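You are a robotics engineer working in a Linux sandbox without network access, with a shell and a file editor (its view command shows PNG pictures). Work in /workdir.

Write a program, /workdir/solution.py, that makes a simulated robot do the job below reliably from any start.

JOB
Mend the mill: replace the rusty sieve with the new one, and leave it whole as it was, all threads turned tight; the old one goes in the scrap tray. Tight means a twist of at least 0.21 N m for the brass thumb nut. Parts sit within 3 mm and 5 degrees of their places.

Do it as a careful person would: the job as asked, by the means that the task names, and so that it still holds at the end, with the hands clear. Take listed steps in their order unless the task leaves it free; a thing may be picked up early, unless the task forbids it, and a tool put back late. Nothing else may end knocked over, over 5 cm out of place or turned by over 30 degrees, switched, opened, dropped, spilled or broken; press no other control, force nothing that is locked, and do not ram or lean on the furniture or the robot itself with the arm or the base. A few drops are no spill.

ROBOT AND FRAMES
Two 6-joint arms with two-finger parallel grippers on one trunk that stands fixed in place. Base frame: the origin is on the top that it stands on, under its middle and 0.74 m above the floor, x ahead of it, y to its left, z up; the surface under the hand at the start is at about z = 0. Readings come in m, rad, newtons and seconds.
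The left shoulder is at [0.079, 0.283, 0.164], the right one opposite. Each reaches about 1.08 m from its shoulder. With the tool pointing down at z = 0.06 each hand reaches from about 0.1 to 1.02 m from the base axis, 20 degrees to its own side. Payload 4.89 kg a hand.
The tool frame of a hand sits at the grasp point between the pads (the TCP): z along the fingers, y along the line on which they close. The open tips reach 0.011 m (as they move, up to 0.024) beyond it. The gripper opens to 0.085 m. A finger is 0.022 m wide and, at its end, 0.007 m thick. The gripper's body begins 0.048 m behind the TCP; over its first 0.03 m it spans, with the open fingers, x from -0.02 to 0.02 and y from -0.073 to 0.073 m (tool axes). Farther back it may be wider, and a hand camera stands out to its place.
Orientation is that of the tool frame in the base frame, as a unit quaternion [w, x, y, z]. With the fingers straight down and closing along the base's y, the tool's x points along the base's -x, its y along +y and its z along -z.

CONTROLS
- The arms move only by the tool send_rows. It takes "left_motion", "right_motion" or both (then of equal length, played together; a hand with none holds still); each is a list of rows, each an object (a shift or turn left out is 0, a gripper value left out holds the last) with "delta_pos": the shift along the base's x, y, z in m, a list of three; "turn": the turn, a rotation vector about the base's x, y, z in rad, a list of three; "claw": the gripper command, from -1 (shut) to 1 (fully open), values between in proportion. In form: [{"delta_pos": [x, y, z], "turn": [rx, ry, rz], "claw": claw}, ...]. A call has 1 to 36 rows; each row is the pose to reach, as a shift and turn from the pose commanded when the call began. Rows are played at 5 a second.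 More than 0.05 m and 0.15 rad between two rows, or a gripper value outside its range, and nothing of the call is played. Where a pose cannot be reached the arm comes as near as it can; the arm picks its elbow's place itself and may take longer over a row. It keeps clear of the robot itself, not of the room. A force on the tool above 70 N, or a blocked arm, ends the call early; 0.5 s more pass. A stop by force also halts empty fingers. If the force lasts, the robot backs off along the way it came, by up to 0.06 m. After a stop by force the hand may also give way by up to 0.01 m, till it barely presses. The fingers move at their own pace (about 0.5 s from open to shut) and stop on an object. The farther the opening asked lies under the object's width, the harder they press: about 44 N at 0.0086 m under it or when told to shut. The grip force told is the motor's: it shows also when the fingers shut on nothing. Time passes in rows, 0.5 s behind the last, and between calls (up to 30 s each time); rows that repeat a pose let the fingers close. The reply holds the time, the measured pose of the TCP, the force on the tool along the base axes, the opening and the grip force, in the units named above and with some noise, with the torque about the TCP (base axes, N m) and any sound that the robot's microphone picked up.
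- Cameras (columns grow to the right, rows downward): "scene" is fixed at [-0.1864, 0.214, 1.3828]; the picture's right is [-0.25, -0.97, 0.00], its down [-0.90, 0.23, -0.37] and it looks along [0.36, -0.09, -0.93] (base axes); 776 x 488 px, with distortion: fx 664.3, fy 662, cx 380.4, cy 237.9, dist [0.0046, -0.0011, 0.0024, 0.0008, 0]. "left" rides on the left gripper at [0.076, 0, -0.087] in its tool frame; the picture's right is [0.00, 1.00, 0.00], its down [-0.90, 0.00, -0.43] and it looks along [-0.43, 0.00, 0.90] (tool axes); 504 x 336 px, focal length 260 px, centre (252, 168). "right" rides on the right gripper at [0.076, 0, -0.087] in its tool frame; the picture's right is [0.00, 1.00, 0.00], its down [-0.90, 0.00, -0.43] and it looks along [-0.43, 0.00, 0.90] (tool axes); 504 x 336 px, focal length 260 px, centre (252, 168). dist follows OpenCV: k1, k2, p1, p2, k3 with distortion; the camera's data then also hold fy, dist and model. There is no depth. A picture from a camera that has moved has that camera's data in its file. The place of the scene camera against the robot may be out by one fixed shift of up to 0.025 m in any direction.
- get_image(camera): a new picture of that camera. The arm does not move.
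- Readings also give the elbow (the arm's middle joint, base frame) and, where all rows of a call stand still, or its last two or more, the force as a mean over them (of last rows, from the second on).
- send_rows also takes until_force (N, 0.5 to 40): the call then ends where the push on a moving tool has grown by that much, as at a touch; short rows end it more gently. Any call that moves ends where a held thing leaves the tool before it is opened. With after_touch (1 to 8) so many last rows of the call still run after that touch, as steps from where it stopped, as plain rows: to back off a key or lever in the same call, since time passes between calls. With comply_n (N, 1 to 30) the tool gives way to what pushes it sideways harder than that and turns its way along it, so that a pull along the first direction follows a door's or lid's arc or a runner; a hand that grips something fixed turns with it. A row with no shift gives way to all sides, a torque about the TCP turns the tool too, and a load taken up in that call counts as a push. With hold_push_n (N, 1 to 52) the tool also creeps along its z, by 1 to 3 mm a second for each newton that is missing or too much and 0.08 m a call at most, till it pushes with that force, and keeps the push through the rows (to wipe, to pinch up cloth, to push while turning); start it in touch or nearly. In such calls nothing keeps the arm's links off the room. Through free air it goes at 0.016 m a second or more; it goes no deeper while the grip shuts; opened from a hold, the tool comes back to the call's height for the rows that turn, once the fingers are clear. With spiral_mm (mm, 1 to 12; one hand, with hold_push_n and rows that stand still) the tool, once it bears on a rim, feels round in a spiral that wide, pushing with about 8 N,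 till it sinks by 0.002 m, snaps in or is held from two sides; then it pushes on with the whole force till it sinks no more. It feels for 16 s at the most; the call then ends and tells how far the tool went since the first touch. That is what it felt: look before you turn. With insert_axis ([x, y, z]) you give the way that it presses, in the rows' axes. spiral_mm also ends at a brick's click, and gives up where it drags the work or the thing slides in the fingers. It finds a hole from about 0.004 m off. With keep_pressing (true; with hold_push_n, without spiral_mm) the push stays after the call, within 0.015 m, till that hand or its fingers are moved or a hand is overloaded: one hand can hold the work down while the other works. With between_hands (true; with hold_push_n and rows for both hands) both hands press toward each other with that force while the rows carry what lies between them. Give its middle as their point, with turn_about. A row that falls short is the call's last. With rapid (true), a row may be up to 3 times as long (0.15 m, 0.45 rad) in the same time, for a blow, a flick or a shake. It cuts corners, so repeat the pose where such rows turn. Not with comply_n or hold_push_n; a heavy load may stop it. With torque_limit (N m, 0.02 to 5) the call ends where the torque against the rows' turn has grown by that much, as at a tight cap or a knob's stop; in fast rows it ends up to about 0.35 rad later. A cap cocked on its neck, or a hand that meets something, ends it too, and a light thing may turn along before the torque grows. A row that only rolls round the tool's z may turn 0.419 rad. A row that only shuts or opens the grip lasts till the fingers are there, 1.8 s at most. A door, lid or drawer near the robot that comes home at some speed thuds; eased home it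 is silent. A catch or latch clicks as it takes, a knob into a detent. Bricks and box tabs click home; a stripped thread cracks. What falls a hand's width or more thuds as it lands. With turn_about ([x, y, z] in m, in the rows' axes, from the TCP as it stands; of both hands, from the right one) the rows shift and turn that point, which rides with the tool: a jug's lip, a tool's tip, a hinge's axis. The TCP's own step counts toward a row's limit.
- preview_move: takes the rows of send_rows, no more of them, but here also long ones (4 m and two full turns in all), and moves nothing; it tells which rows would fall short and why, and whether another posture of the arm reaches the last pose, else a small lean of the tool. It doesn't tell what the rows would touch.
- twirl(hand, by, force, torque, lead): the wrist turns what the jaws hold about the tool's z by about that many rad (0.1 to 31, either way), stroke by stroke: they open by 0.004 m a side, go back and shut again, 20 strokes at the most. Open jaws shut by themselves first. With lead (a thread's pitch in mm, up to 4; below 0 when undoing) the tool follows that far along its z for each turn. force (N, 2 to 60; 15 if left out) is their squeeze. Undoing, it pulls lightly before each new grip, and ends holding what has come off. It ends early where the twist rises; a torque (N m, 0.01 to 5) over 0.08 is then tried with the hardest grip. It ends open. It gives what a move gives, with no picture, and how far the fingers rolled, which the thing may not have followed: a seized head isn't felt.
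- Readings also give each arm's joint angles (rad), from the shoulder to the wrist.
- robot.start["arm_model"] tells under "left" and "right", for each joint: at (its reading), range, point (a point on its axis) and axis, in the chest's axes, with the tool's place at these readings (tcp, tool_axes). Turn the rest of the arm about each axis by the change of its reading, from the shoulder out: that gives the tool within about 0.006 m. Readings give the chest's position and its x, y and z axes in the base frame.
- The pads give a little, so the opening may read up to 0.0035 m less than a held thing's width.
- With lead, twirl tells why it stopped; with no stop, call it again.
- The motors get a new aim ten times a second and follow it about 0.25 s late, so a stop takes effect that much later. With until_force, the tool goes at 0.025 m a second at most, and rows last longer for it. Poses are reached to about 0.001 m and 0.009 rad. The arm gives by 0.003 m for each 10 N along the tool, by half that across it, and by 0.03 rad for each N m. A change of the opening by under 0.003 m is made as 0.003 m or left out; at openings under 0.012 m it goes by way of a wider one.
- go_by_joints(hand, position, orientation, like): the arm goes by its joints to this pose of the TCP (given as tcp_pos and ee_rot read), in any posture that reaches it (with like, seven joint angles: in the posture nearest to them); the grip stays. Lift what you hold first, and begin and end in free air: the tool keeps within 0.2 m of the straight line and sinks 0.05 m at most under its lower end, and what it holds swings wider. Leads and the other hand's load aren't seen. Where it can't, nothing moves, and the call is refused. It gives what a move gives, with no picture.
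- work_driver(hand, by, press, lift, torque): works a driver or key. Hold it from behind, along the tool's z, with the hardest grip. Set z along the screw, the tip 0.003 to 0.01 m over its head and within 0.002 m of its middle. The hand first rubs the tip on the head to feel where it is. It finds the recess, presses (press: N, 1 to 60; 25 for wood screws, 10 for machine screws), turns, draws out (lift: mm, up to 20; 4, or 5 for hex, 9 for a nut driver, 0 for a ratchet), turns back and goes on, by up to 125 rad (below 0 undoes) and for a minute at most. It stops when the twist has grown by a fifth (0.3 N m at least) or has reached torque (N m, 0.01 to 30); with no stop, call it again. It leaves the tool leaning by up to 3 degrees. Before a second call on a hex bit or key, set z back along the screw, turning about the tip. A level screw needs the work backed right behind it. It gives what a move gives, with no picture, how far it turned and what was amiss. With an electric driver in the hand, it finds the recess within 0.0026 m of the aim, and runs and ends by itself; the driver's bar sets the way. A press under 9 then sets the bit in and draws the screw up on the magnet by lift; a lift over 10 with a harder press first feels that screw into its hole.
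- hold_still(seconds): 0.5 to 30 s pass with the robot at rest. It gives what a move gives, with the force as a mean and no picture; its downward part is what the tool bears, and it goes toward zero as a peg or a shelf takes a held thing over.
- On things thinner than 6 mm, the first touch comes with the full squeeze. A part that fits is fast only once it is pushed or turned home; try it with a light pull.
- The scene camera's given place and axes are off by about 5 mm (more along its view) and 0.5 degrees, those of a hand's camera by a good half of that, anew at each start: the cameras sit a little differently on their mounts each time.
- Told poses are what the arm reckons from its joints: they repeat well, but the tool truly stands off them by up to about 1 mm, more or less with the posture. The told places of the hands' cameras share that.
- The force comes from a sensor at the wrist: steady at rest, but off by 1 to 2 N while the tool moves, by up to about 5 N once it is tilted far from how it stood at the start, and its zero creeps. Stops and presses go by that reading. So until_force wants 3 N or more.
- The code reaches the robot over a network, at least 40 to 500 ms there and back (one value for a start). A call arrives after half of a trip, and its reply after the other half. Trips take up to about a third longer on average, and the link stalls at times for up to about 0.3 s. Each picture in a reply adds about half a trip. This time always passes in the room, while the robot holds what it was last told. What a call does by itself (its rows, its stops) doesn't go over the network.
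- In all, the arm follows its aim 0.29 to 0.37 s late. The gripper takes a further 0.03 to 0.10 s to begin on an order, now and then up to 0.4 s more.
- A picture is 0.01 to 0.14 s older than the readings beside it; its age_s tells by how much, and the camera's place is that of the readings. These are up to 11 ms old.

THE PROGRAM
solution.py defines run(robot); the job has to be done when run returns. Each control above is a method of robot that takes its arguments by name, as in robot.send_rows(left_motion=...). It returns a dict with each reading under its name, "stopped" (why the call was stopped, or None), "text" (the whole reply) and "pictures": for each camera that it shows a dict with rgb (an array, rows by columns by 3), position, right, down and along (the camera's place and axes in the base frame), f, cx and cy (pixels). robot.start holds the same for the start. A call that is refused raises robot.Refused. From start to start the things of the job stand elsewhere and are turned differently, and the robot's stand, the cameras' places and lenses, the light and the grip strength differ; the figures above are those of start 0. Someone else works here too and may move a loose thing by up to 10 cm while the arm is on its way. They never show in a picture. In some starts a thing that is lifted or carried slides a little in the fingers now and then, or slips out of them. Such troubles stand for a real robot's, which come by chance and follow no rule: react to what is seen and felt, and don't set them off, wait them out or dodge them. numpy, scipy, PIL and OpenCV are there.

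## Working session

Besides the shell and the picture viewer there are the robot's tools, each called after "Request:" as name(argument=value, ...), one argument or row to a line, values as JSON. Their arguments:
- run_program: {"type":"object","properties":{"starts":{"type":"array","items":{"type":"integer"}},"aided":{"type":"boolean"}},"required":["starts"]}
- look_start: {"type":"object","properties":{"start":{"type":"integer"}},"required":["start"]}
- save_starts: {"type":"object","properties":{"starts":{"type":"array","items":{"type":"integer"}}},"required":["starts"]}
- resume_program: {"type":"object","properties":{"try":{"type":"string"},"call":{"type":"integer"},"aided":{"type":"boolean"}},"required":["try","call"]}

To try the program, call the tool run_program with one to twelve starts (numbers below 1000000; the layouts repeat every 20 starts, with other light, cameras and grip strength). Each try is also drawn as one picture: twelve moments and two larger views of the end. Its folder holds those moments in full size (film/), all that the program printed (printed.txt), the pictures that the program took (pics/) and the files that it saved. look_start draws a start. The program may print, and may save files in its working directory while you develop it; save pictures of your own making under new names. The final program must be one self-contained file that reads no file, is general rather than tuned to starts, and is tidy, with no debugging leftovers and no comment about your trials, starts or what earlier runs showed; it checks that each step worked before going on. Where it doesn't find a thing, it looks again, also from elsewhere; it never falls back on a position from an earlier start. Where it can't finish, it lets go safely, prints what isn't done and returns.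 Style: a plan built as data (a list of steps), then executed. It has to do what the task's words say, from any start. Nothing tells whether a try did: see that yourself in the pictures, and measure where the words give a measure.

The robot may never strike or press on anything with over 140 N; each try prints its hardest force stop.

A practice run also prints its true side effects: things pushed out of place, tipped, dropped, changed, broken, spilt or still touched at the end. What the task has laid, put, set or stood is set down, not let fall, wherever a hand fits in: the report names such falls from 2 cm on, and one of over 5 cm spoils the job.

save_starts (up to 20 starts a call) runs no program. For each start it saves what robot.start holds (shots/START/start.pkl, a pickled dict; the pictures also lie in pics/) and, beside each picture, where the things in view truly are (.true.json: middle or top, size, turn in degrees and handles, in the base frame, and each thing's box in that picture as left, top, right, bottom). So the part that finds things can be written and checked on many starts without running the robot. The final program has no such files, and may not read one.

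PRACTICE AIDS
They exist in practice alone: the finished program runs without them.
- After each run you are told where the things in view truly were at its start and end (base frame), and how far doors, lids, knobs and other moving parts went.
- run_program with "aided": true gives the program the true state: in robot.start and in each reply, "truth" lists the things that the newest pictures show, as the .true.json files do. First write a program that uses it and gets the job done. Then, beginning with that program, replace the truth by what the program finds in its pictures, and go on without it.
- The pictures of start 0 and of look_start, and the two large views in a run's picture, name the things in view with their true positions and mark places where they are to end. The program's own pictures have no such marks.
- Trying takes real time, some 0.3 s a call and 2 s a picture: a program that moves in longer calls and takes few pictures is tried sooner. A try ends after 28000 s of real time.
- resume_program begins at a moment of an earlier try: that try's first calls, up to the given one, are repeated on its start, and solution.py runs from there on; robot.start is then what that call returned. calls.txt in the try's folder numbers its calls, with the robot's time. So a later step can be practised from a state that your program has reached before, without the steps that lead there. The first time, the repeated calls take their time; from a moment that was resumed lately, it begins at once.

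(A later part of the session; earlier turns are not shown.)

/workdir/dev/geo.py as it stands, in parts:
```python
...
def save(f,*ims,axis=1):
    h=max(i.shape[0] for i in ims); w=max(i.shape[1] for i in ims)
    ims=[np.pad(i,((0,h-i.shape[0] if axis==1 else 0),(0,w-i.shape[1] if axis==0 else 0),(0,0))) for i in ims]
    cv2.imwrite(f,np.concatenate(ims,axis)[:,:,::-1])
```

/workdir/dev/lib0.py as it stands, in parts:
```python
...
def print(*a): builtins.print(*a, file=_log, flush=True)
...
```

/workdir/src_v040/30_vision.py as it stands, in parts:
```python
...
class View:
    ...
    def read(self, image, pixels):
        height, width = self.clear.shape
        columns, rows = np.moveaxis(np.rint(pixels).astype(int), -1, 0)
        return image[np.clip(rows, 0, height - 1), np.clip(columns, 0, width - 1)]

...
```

```bash
cd /workdir && cat dev/torque.py; sed -n 400,426p runs/040_start123/calls.txt; echo; sed -n 385,409p runs/040_start129/calls.txt; cat runs/040_start123/printed.txt; cat runs/040_start129/printed.txt
```

```text
# ---- dev: measure the twist at which the tightened nut gives
def _yaws(job, arm):
    job.view(arm); T = _S['truth']
    return T.get('brass thumb nut', {}).get('yaw', 0) - T.get('vegetable mill bowl', {}).get('yaw', 0)
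_twirl, _tighten = Arm.twirl, Job.tighten
def _dtwirl(self, **k):
    job = _S['job']; a = _yaws(job, self); t = _twirl(self, **k)
    note(f"TWIRL {_yaws(job, self) - a:.0f} {'rose' if 'rose to' in t else 'slid'}"); return t
def _dtighten(job, arm):
    tight = _tighten(job, arm)
    a = _yaws(job, arm); arm.jaws(0.023); out = [f"F={job.robot.last[arm.side + '_gripper_force']}"]
    for k in range(16):
        m = []
        for _ in range(4): arm.roll(-0.0087); m.append(job.robot.last[arm.side + '_moment'][2])
        out.append(f"{wrap(_yaws(job, arm) - a):.0f}:{-np.mean(m):.2f}")
    note('TWIST ' + ' '.join(out))
    return tight
Arm.twirl, Job.tighten = _dtwirl, _dtighten
400 922.3 s send_rows
401 924.1 s send_rows
402 930.3 s send_rows
403 931.5 s send_rows
404 935.1 s send_rows
405 936.2 s send_rows
406 938.9 s send_rows
407 951.0 s twirl
408 963.3 s twirl
409 975.8 s twirl
410 977.3 s send_rows
411 978.9 s send_rows
412 980.1 s send_rows
413 981.7 s send_rows
414 983.1 s send_rows
415 988.0 s send_rows
416 988.2 s preview_move
417 989.4 s send_rows
418 995.6 s send_rows
419 995.8 s get_image
420 996.2 s preview_move
421 1000.2 s send_rows
422 1000.4 s get_image
423 1000.7 s preview_move
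424 1004.7 s send_rows
425 1004.9 s get_image
426 1010.1 s send_rows

385 842.0 s send_rows
386 843.3 s send_rows
387 846.9 s send_rows
388 848.1 s send_rows
389 851.1 s send_rows
390 863.9 s twirl
391 877.7 s twirl
392 891.3 s twirl
393 892.3 s send_rows
394 894.0 s send_rows
395 895.3 s send_rows
396 896.9 s send_rows
397 898.4 s send_rows
398 903.5 s send_rows
399 903.7 s preview_move
400 905.0 s send_rows
401 910.0 s send_rows
402 910.2 s get_image
403 910.5 s preview_move
404 914.6 s send_rows
405 914.8 s get_image
406 915.1 s preview_move
407 919.1 s send_rows
408 919.3 s get_image
409 924.5 s send_rows
unscrew the thumb nut: the thumb nut slipped out of the fingers
The mill is mended.
unscrew the thumb nut: the thumb nut slipped out of the fingers
seat the new sieve: the new sieve is not where it was expected
The mill is mended.
```

```bash
cd /workdir && grep -n "def tighten" -A70 solution.py | head -150; grep -n "^def run" -B60 -A50 solution.py | tail -130
```

```text
1573:    def tighten(self, arm):
1574-        """Twist the nut up to its torque, and twice more, as the torque reads roughly. Tells whether it got there."""
1575-        def rises(angle):
1576-            return 'rose to the torque' in arm.twirl(by=angle, force=30, torque=NUT_TORQUE, lead=PITCH * 1000)
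1577-
1578-        tight = any(rises(3.0) for _ in range(3))
1579-        return any([tight, rises(0.3), rises(0.3)])
1580-
1581-    def screw(self):
1582-        self.locate(NUT)
1583-        if not self.room.on_post(self.places[NUT]):
1584-            self.brought.pop(NUT, None)
1585-            self.bring(NUT, Job.post)
1586-        arm = self.grip_nut(145)
1587-        arm.move(arm.aim + -0.002 * UP, 0.001, until_force=3)
1588-        for _ in range(12):
1589-            angle, left = WRIST_SWING - arm.wrist, (arm.aim @ arm.load.pose).z - NUT.seat
1590-            advance = np.clip(angle * PITCH / (2 * np.pi), 0, max(left + 0.001, 0))
1591-            if not arm.roll(angle, 0.4 if left > 0.0025 else 0.2, advance, torque_limit=0.15):
1592-                break
1593-            self.regrip_nut(arm, -WRIST_SWING)
1594-        load, arm.load = arm.load, None
1595-        tight = self.tighten(arm)
1596-        self.places[NUT] = upright((arm.pose @ load.pose).p)
1597-        arm.jaws(load.grip.opening)
1598-        arm.move(arm.aim.backed(STANDOFF), 0.015)
1599-        self.free_handle()
1600-        if not tight:
1601-            raise Trouble('the nut does not get tight')
1602-
1603-    def inspect(self):
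1604-        """See that the crank and the nut sit at their heights."""
1605-        views = list(self.look_round(self.right, self.room.mill(0.145 * UP), 0.182, LOOKS[1:]))
1606-        if not views:
1607-            raise Trouble('the mill can not be looked at')
1608-        for shape in (NUT, CRANK):
1609-            seated = upright(self.room.mill(shape.seat * UP), self.crank_yaw)
1610-            yaws = range(-30, 31, 5) if shape.yaw_shows else (0,)
1611-            match = search(shape, views, seated, (0.006, 0.006, 0.009), yaws, height_doubt=0.003)
1612-            if match.merit < SURE or abs(match.pose.z - shape.seat) > 0.003:
1613-                raise Trouble(f'the {shape.name} is not seated')
1614-
1615-    # -------- getting clear
1616-
1617-    def let_go(self):
1618-        """After a trouble: put down what is held, and take the hands away from the work."""
1619-        for arm in self.arms:
1620-            if arm is self.holder:
1621-                continue
1622-            if arm.load and arm.grips(arm.load.grip) and not self.holder:
1623-                with suppress(Trouble):
1624-                    self.lay_aside(arm)
1625-            if arm.load:
1626-                if arm.grips(arm.load.grip):
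1627-                    with suppress(Trouble):
1628-                        arm.move(arm.aim.at_height(0.02), 0.004, until_force=4)
1629-                self.abandon(arm)
1630-            elif arm.aim.z < SAFE_Z - 0.002:
1631-                arm.jaws(max(arm.width + 0.008, 0.038))
1632-                arm.move(arm.aim.backed(STANDOFF), 0.01, until_force=8)
1633-            arm.rise()
1634-        self.free_handle()
1635-
1636-    def park(self):
1637-        for arm in sorted(self.arms, key=lambda arm: -np.linalg.norm(arm.aim.p - arm.home.p)):
1638-            arm.park()
1639-
1640-
1641-PLAN = [
1642-    ('clear the view', Job.park),
1643-    ('find the mill', Job.find_mill),
1616-
1617-    def let_go(self):
1618-        """After a trouble: put down what is held, and take the hands away from the work."""
1619-        for arm in self.arms:
1620-            if arm is self.holder:
1621-                continue
1622-            if arm.load and arm.grips(arm.load.grip) and not self.holder:
1623-                with suppress(Trouble):
1624-                    self.lay_aside(arm)
1625-            if arm.load:
1626-                if arm.grips(arm.load.grip):
1627-                    with suppress(Trouble):
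1628-                        arm.move(arm.aim.at_height(0.02), 0.004, until_force=4)
1629-                self.abandon(arm)
1630-            elif arm.aim.z < SAFE_Z - 0.002:
1631-                arm.jaws(max(arm.width + 0.008, 0.038))
1632-                arm.move(arm.aim.backed(STANDOFF), 0.01, until_force=8)
1633-            arm.rise()
1634-        self.free_handle()
1635-
1636-    def park(self):
1637-        for arm in sorted(self.arms, key=lambda arm: -np.linalg.norm(arm.aim.p - arm.home.p)):
1638-            arm.park()
1639-
1640-
1641-PLAN = [
1642-    ('clear the view', Job.park),
1643-    ('find the mill', Job.find_mill),
1644-    ('sight in the right camera', Job.calibrate, 'right'),
1645-    ('sight in the left camera', Job.calibrate, 'left'),
1646-    ('find the handle, the tray and the new sieve', Job.survey),
1647-    ('see where the leaflet stands', Job.sight_leaflet),
1648-    ('unscrew the thumb nut', Job.unscrew),
1649-    ('lay the thumb nut aside', Job.bring, NUT, Job.aside),
1650-    ('lay the crank aside', Job.bring, CRANK, Job.aside),
1651-    ('put the rusty sieve in the scrap tray', Job.scrap, OLD_SIEVE),
1652-    ('seat the new sieve', Job.bring, NEW_SIEVE, Job.post),
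1653-    ('put the crank back', Job.bring, CRANK, Job.post),
1654-    ('put the thumb nut on the post', Job.bring, NUT, Job.post),
1655-    ('screw the thumb nut tight', Job.screw),
1656-    ('inspect the mill', Job.inspect),
1657-    ('take the hands away', Job.park),
1658-]
1659-
1660-
1661-def attempt(job, title, action, *arguments):
1662-    """Do one step of the plan, starting it anew after each trouble. Tells whether it got done."""
1663-    for job.setbacks in range(ATTEMPTS):
1664-        try:
1665-            if job.setbacks and MILL in job.places:
1666-                job.check_mill()
1667-            action(job, *arguments)
1668-            return True
1669-        except (Trouble, job.robot.Refused) as trouble:
1670-            print(f'{title}: {trouble}')
1671-            with suppress(Trouble, job.robot.Refused):
1672-                job.let_go()
1673-    return False
1674-
1675-
1676:def run(robot):
1677-    job = Job(robot)
1678-    for number, step in enumerate(PLAN):
1679-        if not attempt(job, *step):
1680-            with suppress(Trouble, robot.Refused):
1681-                job.park()
1682-            print('Not done:', '; '.join(title for title, *_ in PLAN[number:]))
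1683-            return
1684-    print('The mill is mended.')
```

```bash
cd /workdir && cat > solution.py <<'EOF'
import numpy as np
def run(robot):
    s = robot.start
    print({k: s[k] for k in ('left_tcp_pos', 'right_tcp_pos', 'left_width', 'right_width')})
    side = max(('left', 'right'), key=lambda a: s[a + '_tcp_pos'][2])
    claw = 2 * 0.023 / 0.085 - 1
    r = robot.send_rows(**{side + '_motion': [{'claw': claw}] * 4})
    print(side, r[side + '_width'], r[side + '_gripper_force'], r[side + '_moment'])
    out = []
    for k in range(16):
        m = []
        for _ in range(4):
            r = robot.send_rows(**{side + '_motion': [{'turn': [0, 0, 0.0087]}]})
            m.append(r[side + '_moment'][2])
        out.append(f'{(k + 1) * 2}:{-np.mean(m):.2f}')
    print(' '.join(out))
EOF
```

```text
(no output)
```

Request:
resume_program(
  try="040_start123",
  call=409,
)

```text
start 123: the program ran to its end; ended at 1041 s after 65 calls; force stops 0; side effects: vm bowl is still touched; vm nut is still touched; picture: runs/041_start123/film.png
truly, at the start (base frame, m): vegetable mill bowl middle [0.266, 0.085, 0.085], turned -91.0 degrees; new sieve middle [0.199, 0.252, 0.024], turned -91.0 degrees; mill crank middle [0.242, 0.045, 0.114], turned -91.0 degrees; brass thumb nut middle [0.242, 0.062, 0.146], turned -91.0 degrees; rusty sieve middle [0.242, 0.062, 0.06], turned -91.0 degrees; scrap top [0.214, -0.163, 0.016], turned -91.0 degrees; leaflet middle [0.599, 0.015, 0.133], turned -89.0 degrees; cheese mill presser middle [0.825, -0.3, 0.352], slid to -0.0 (shut 0.0, open 0.038); mill board middle [0.302, 0.061, 0.006], turned -91.0 degrees; cheese mill lid middle [0.846, -0.3, 0.383], turned to -0.0 degrees (shut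 0.0, open 100.0); cheese mill crank middle [0.842, -0.295, 0.28], turned to -0.0 degrees (shut 0.0, open 360.0); scrap tray middle [0.214, -0.163, 0.021], turned -91.0 degrees
truly, at the end (base frame, m): vegetable mill bowl middle [0.265, 0.085, 0.085], turned -92.0 degrees; new sieve middle [0.241, 0.061, 0.06], turned -92.0 degrees; mill crank middle [0.239, 0.045, 0.114], turned -93.0 degrees; brass thumb nut middle [0.24, 0.062, 0.146], turned -160.0 degrees; rusty sieve middle [0.216, -0.166, 0.028], turned -84.0 degrees; scrap top [0.214, -0.163, 0.016], turned -91.0 degrees; mill board middle [0.302, 0.061, 0.006], turned -91.0 degrees; scrap tray middle [0.214, -0.163, 0.021], turned -91.0 degrees; leaflet middle [0.599, 0.015, 0.133], turned -89.0 degrees
truly, parts that move: cheese mill presser slides from 0 (shut) to 38 (open) mm: -0 at the start, -0 to -0 on the way, -0 at the end; cheese mill lid turns from 0 (shut) to 100 (open) degrees: -0 at the start, -0 to -0 on the way, -0 at the end; cheese mill crank turns from 0 (shut) to 360 (open) degrees: -0 at the start, -0 to -0 on the way, -0 at the end; nutcracker lever turns from 0 (shut) to 77 (open) degrees: 0 at the start, 0 to 0 on the way, 0 at the end
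{'left_tcp_pos': [0.3647, 0.1776, 0.1143], 'right_tcp_pos': [0.2404, 0.0604, 0.1672], 'left_width': 0.0252, 'right_width': 0.0471}
right 0.0309 38.3 [0.2, -0.1, 0.19]
2:0.15 4:0.33 6:0.38 8:0.37 10:0.34 12:0.28 14:0.30 16:0.23 18:0.20 20:0.17 22:0.13 24:0.11 26:0.10 28:0.09 30:0.06 32:0.06
```

Request:
resume_program(
  try="040_start129",
  call=392,
)

```text
start 129: the program ran to its end; ended at 961 s after 65 calls; force stops 0; side effects: vm bowl is still touched; vm nut is still touched; picture: runs/042_start129/film.png
truly, at the start (base frame, m): vegetable mill bowl middle [0.311, 0.046, 0.085], turned -91.0 degrees; mill crank middle [0.286, 0.006, 0.114], turned -91.0 degrees; brass thumb nut middle [0.287, 0.023, 0.146], turned -91.0 degrees; rusty sieve middle [0.287, 0.023, 0.06], turned -91.0 degrees; scrap top [0.258, -0.202, 0.016], turned -91.0 degrees; leaflet middle [0.66, -0.123, 0.133], turned -88.0 degrees; cheese mill crank middle [0.892, -0.345, 0.28], turned to -0.0 degrees (shut 0.0, open 360.0); cheese mill lid middle [0.896, -0.35, 0.383], turned to -0.0 degrees (shut 0.0, open 100.0); cheese dish middle [0.885, -0.25, 0.14], turned 90.0 degrees; cheese mill middle [0.885, -0.338, 0.245], turned 90.0 degrees; mill board middle [0.347, 0.022, 0.006], turned -91.0 degrees; scrap tray middle [0.258, -0.202, 0.021], turned -91.0 degrees; salad spinner middle [0.937, -0.04, 0.174], turned 90.0 degrees
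truly, at the end (base frame, m): vegetable mill bowl middle [0.309, 0.047, 0.085], turned -93.0 degrees; new sieve middle [0.284, 0.024, 0.06], turned -129.0 degrees; mill crank middle [0.284, 0.008, 0.114], turned -89.0 degrees; brass thumb nut middle [0.284, 0.024, 0.146], turned -53.0 degrees; rusty sieve middle [0.261, -0.202, 0.028], turned -92.0 degrees; scrap top [0.258, -0.202, 0.016], turned -91.0 degrees; mill board middle [0.347, 0.022, 0.006], turned -91.0 degrees; scrap tray middle [0.258, -0.202, 0.021], turned -91.0 degrees; leaflet middle [0.66, -0.123, 0.133], turned -88.0 degrees
truly, parts that move: cheese mill crank turns from 0 (shut) to 360 (open) degrees: -0 at the start, -0 to -0 on the way, -0 at the end; cheese mill lid turns from 0 (shut) to 100 (open) degrees: -0 at the start, -0 to -0 on the way, -0 at the end
{'left_tcp_pos': [0.4097, 0.1381, 0.1139], 'right_tcp_pos': [0.2831, 0.0241, 0.1662], 'left_width': 0.0252, 'right_width': 0.0472}
right 0.0313 28.2 [0.01, 0.03, -0.01]
2:0.19 4:0.20 6:0.32 8:0.33 10:0.35 12:0.32 14:0.31 16:0.19 18:0.20 20:0.20 22:0.15 24:0.09 26:0.09 28:0.09 30:0.06 32:0.05
```

```bash
cd /workdir && cp solution_040.txt solution.py && cmp solution.py solution_040.txt && echo restored && python3 -c "import ast;ast.parse(open('solution.py').read());print('ok')"
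```

```text
restored
ok
```

```bash
cd /workdir && grep -n -i "sieve\|yaw_shows" solution.py | head -60; ls runs/040_start129/pics | head -80; ls shots | head -30
```

```text
1:"""Mend the vegetable mill: swap its rusty sieve for the new one and build it up again.
230:    yaw_shows: bool = False
292:    """A pinch on the rim of a sieve that lies hub down. One finger comes in depth under the rim, at a gap from it,
305:def sieve_shape(name, colour):
318:OLD_SIEVE = sieve_shape('rusty sieve', 'rust')
319:NEW_SIEVE = sieve_shape('new sieve', 'white')
355:              seat=0.054, rest_tilts=(0, 115), yaw_shows=True)
372:             edges=[square(0.080, 0.012, 0.015)], yaw_shows=True)
380:                edges=[stroke(SHEET(SHEET_HALF * [X + Y, X - Y, -X - Y, Y - X, X + Y]), 0.01)], yaw_shows=True)
576:    return refine(shape, views, poses[best], [0.003, 0.003, height_doubt, 0, 0, 0.05 * shape.yaw_shows])
895:        loose = (part for part in (NUT, CRANK, NEW_SIEVE) if part not in (shape, *self.assembly()))
1075:        for shape in (NUT, OLD_SIEVE):
1096:        """Find the mill's handle, the tray and the new sieve."""
1107:        match = search(NEW_SIEVE, views, Pose(self.room.origin + BOARD_Z * UP), (0.2, 0.33, 0))
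1108:        self.places[NEW_SIEVE] = match.pose
1110:            self.lost.add(NEW_SIEVE)
1111:            self.locate(NEW_SIEVE)
1129:            match = search(shape, [view], pose, (0.012, 0.012, 0), range(-24, 25, 4) if shape.yaw_shows else (0,))
1372:                      range(-12, 13, 4) if load.shape.yaw_shows else (0,), height_doubt=0.003)
1397:            twist = turn(UP, wrap(rest.yaw - held.yaw) * arm.load.shape.yaw_shows)
1470:        A nut on its edge would roll off the crank on the way, so it is first tipped down onto the sieve."""
1483:            missing = [part for part in (NEW_SIEVE, CRANK)
1610:            yaws = range(-30, 31, 5) if shape.yaw_shows else (0,)
1646:    ('find the handle, the tray and the new sieve', Job.survey),
1651:    ('put the rusty sieve in the scrap tray', Job.scrap, OLD_SIEVE),
1652:    ('seat the new sieve', Job.bring, NEW_SIEVE, Job.post),
000_left.json
000_left.png
000_right.json
000_right.png
000_scene.json
000_scene.png
005_right.json
005_right.png
008_right.json
008_right.png
012_right.json
012_right.png
015_right.json
015_right.png
019_right.json
019_right.png
024_left.json
024_left.png
028_left.json
028_left.png
031_left.json
031_left.png
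035_left.json
035_left.png
040_left.json
040_left.png
044_left.json
044_left.png
047_left.json
047_left.png
051_left.json
051_left.png
058_right.json
058_right.png
061_right.json
061_right.png
068_right.json
068_right.png
128_right.json
128_right.png
131_right.json
131_right.png
134_right.json
134_right.png
138_right.json
138_right.png
141_right.json
141_right.png
146_right.json
146_right.png
152_right.json
152_right.png
157_right.json
157_right.png
163_right.json
163_right.png
169_left.json
169_left.png
175_right.json
175_right.png
178_right.json
178_right.png
183_right.json
183_right.png
201_right.json
201_right.png
209_right.json
209_right.png
214_right.json
214_right.png
217_right.json
217_right.png
222_right.json
222_right.png
224_right.json
224_right.png
232_right.json
232_right.png
236_right.json
236_right.png
0
1
10
11
12
13
14
15
16
17
18
19
2
3
4
5
6
7
8
9
```

View /workdir/start0/pics/000_scene.png

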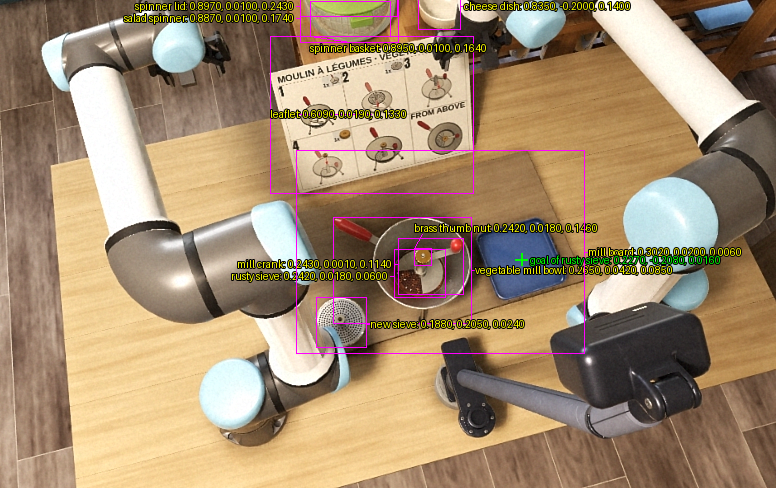

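```bash
cd /workdir && sed -n 286,320p solution.py; python3 - <<'EOF'
import glob, os
from PIL import Image, ImageDraw
fs = sorted(glob.glob('runs/040_start129/pics/*.png'))
fs = [f for f in fs if 'scene' not in f and 165 <= int(os.path.basename(f)[:3]) <= 330]
print(len(fs), [os.path.basename(f) for f in fs])
W,H=336,224
n=len(fs); c=6; r=(n+c-1)//c
m=Image.new('RGB',(W*c,H*r))
for i,f in enumerate(fs):
    im=Image.open(f).convert('RGB').resize((W,H)); ImageDraw.Draw(im).text((3,3),os.path.basename(f),fill=(255,255,0))
    m.paste(im,((i%c)*W,(i//c)*H))
m.save('/tmp/m129.png')
EOF
```

```text
ALL_ROUND = np.arange(0, 360, 30)


def rim_grip(yaw, roll, hoist, depth, gap):
    """A pinch on the rim of a sieve that lies hub down. One finger comes in depth under the rim, at a gap from it,
    and hoists it about the far side of the rim."""
    frame, axes = upright(0.002 * UP, yaw), turn(Y, -90) @ turn(UP, roll)
    tip = Pose(r=turn(Y, hoist))
    entry = Pose(0.054 * X, tip.r) @ Pose((0.0235 - depth, 0, gap - 0.009), axes)
    return Grip(frame @ Pose(0.062 * X, axes), 0.004, 3.0 + hoist / 15 + 60 * (0.013 - depth) + 0.3 * (gap < 0.003),
                entry=frame @ entry, hoist=frame @ Pose(-0.054 * X) @ tip @ Pose(0.054 * X) @ frame.inverse)


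RIM_GRIPS = [rim_grip(*numbers) for numbers in
             product(range(0, 360, 15), (-90, 90), (10, 22, 35), (0.013, 0.009, 0.006), (0.004, 0.002))]


def sieve_shape(name, colour):
    return Shape(name, colour,
                 patch=np.vstack([polar(radius, ALL_ROUND, 0.002) for radius in (0.025, 0.042)]),
                 body=lathe((0.054, 0.0), (0.054, 0.004), (0.050, 0.002), (0.010, 0.002), (0.010, 0.024)),
                 edges=[ring(0.0544, 0.0025), ring(0.0508, 0.003), ring(0.0102, 0.024), ring(0.010, 0.002),
                        ring(0.0041, 0.024), ring(0.0056, 0.0), ring(0.0544, 0.0)],
                 accents=[ring(0.0041, 0.024), ring(0.0056, 0.0)] * 4,
                 rounds=[(0.0544, 0.0, 0.0025), (0.0102, 0.002, 0.024)],
                 grips=RIM_GRIPS + grips_across(0.0167, 0.020, ALL_ROUND, (30, 0, 15, 45, 60, -15, -30, -45, -60),
                                                [(0, 0.0154), (0, 0.019)]),
                 seat=0.048, rest_tilts=(0, 30, 50))


OLD_SIEVE = sieve_shape('rusty sieve', 'rust')
NEW_SIEVE = sieve_shape('new sieve', 'white')

32 ['169_left.png', '175_right.png', '178_right.png', '183_right.png', '201_right.png', '209_right.png', '214_right.png', '217_right.png', '222_right.png', '224_right.png', '232_right.png', '236_right.png', '240_right.png', '243_right.png', '249_right.png', '251_right.png', '259_right.png', '263_right.png', '268_left.png', '271_left.png', '279_right.png', '283_left.png', '286_left.png', '290_left.png', '293_left.png', '298_left.png', '303_left.png', '308_left.png', '314_left.png', '320_left.png', '323_left.png', '328_left.png']
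```

View /tmp/m129.png

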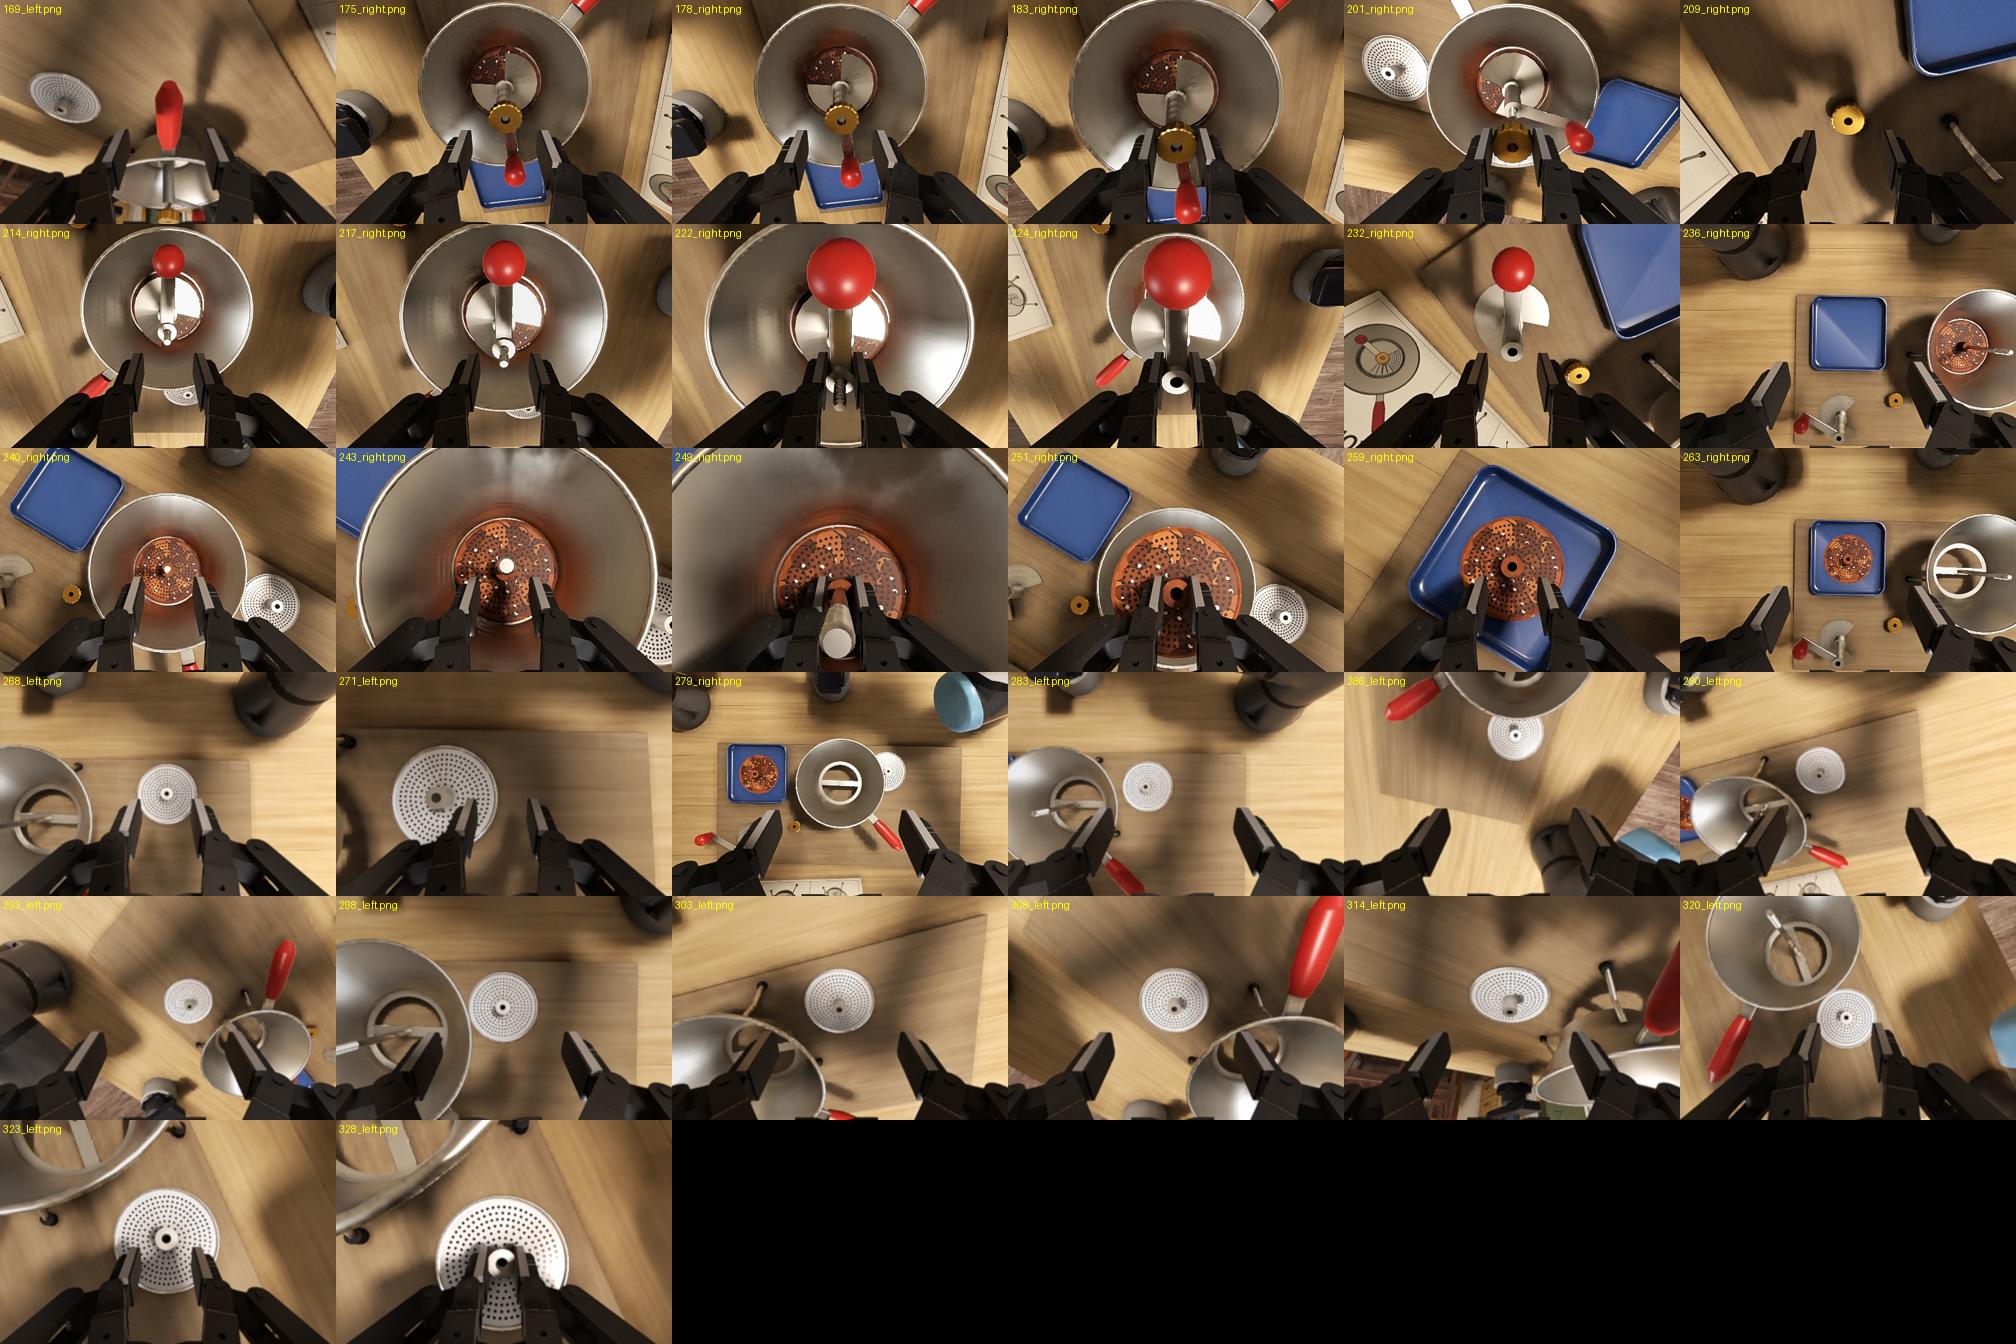

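```bash
cd /workdir && cmp solution.py solution_040.txt && echo "final build in place"; grep -n "open(\|np.load\|imread\|imwrite\|truth\|pickle\|DEV" solution.py; for s in 120 121 122 123 124 125 126 127 128 129; do echo "$s: $(tr '\n' '|' < runs/040_start$s/printed.txt)"; done
```

```text
final build in place
120: seat the new sieve: the new sieve is not where it was expected|The mill is mended.|
121: put the thumb nut on the post: the thumb nut is not where it was expected|The mill is mended.|
122: The mill is mended.|
123: unscrew the thumb nut: the thumb nut slipped out of the fingers|The mill is mended.|
124: put the thumb nut on the post: the thumb nut is not where it was expected|The mill is mended.|
125: The mill is mended.|
126: The mill is mended.|
127: The mill is mended.|
128: The mill is mended.|
129: unscrew the thumb nut: the thumb nut slipped out of the fingers|seat the new sieve: the new sieve is not where it was expected|The mill is mended.|
```

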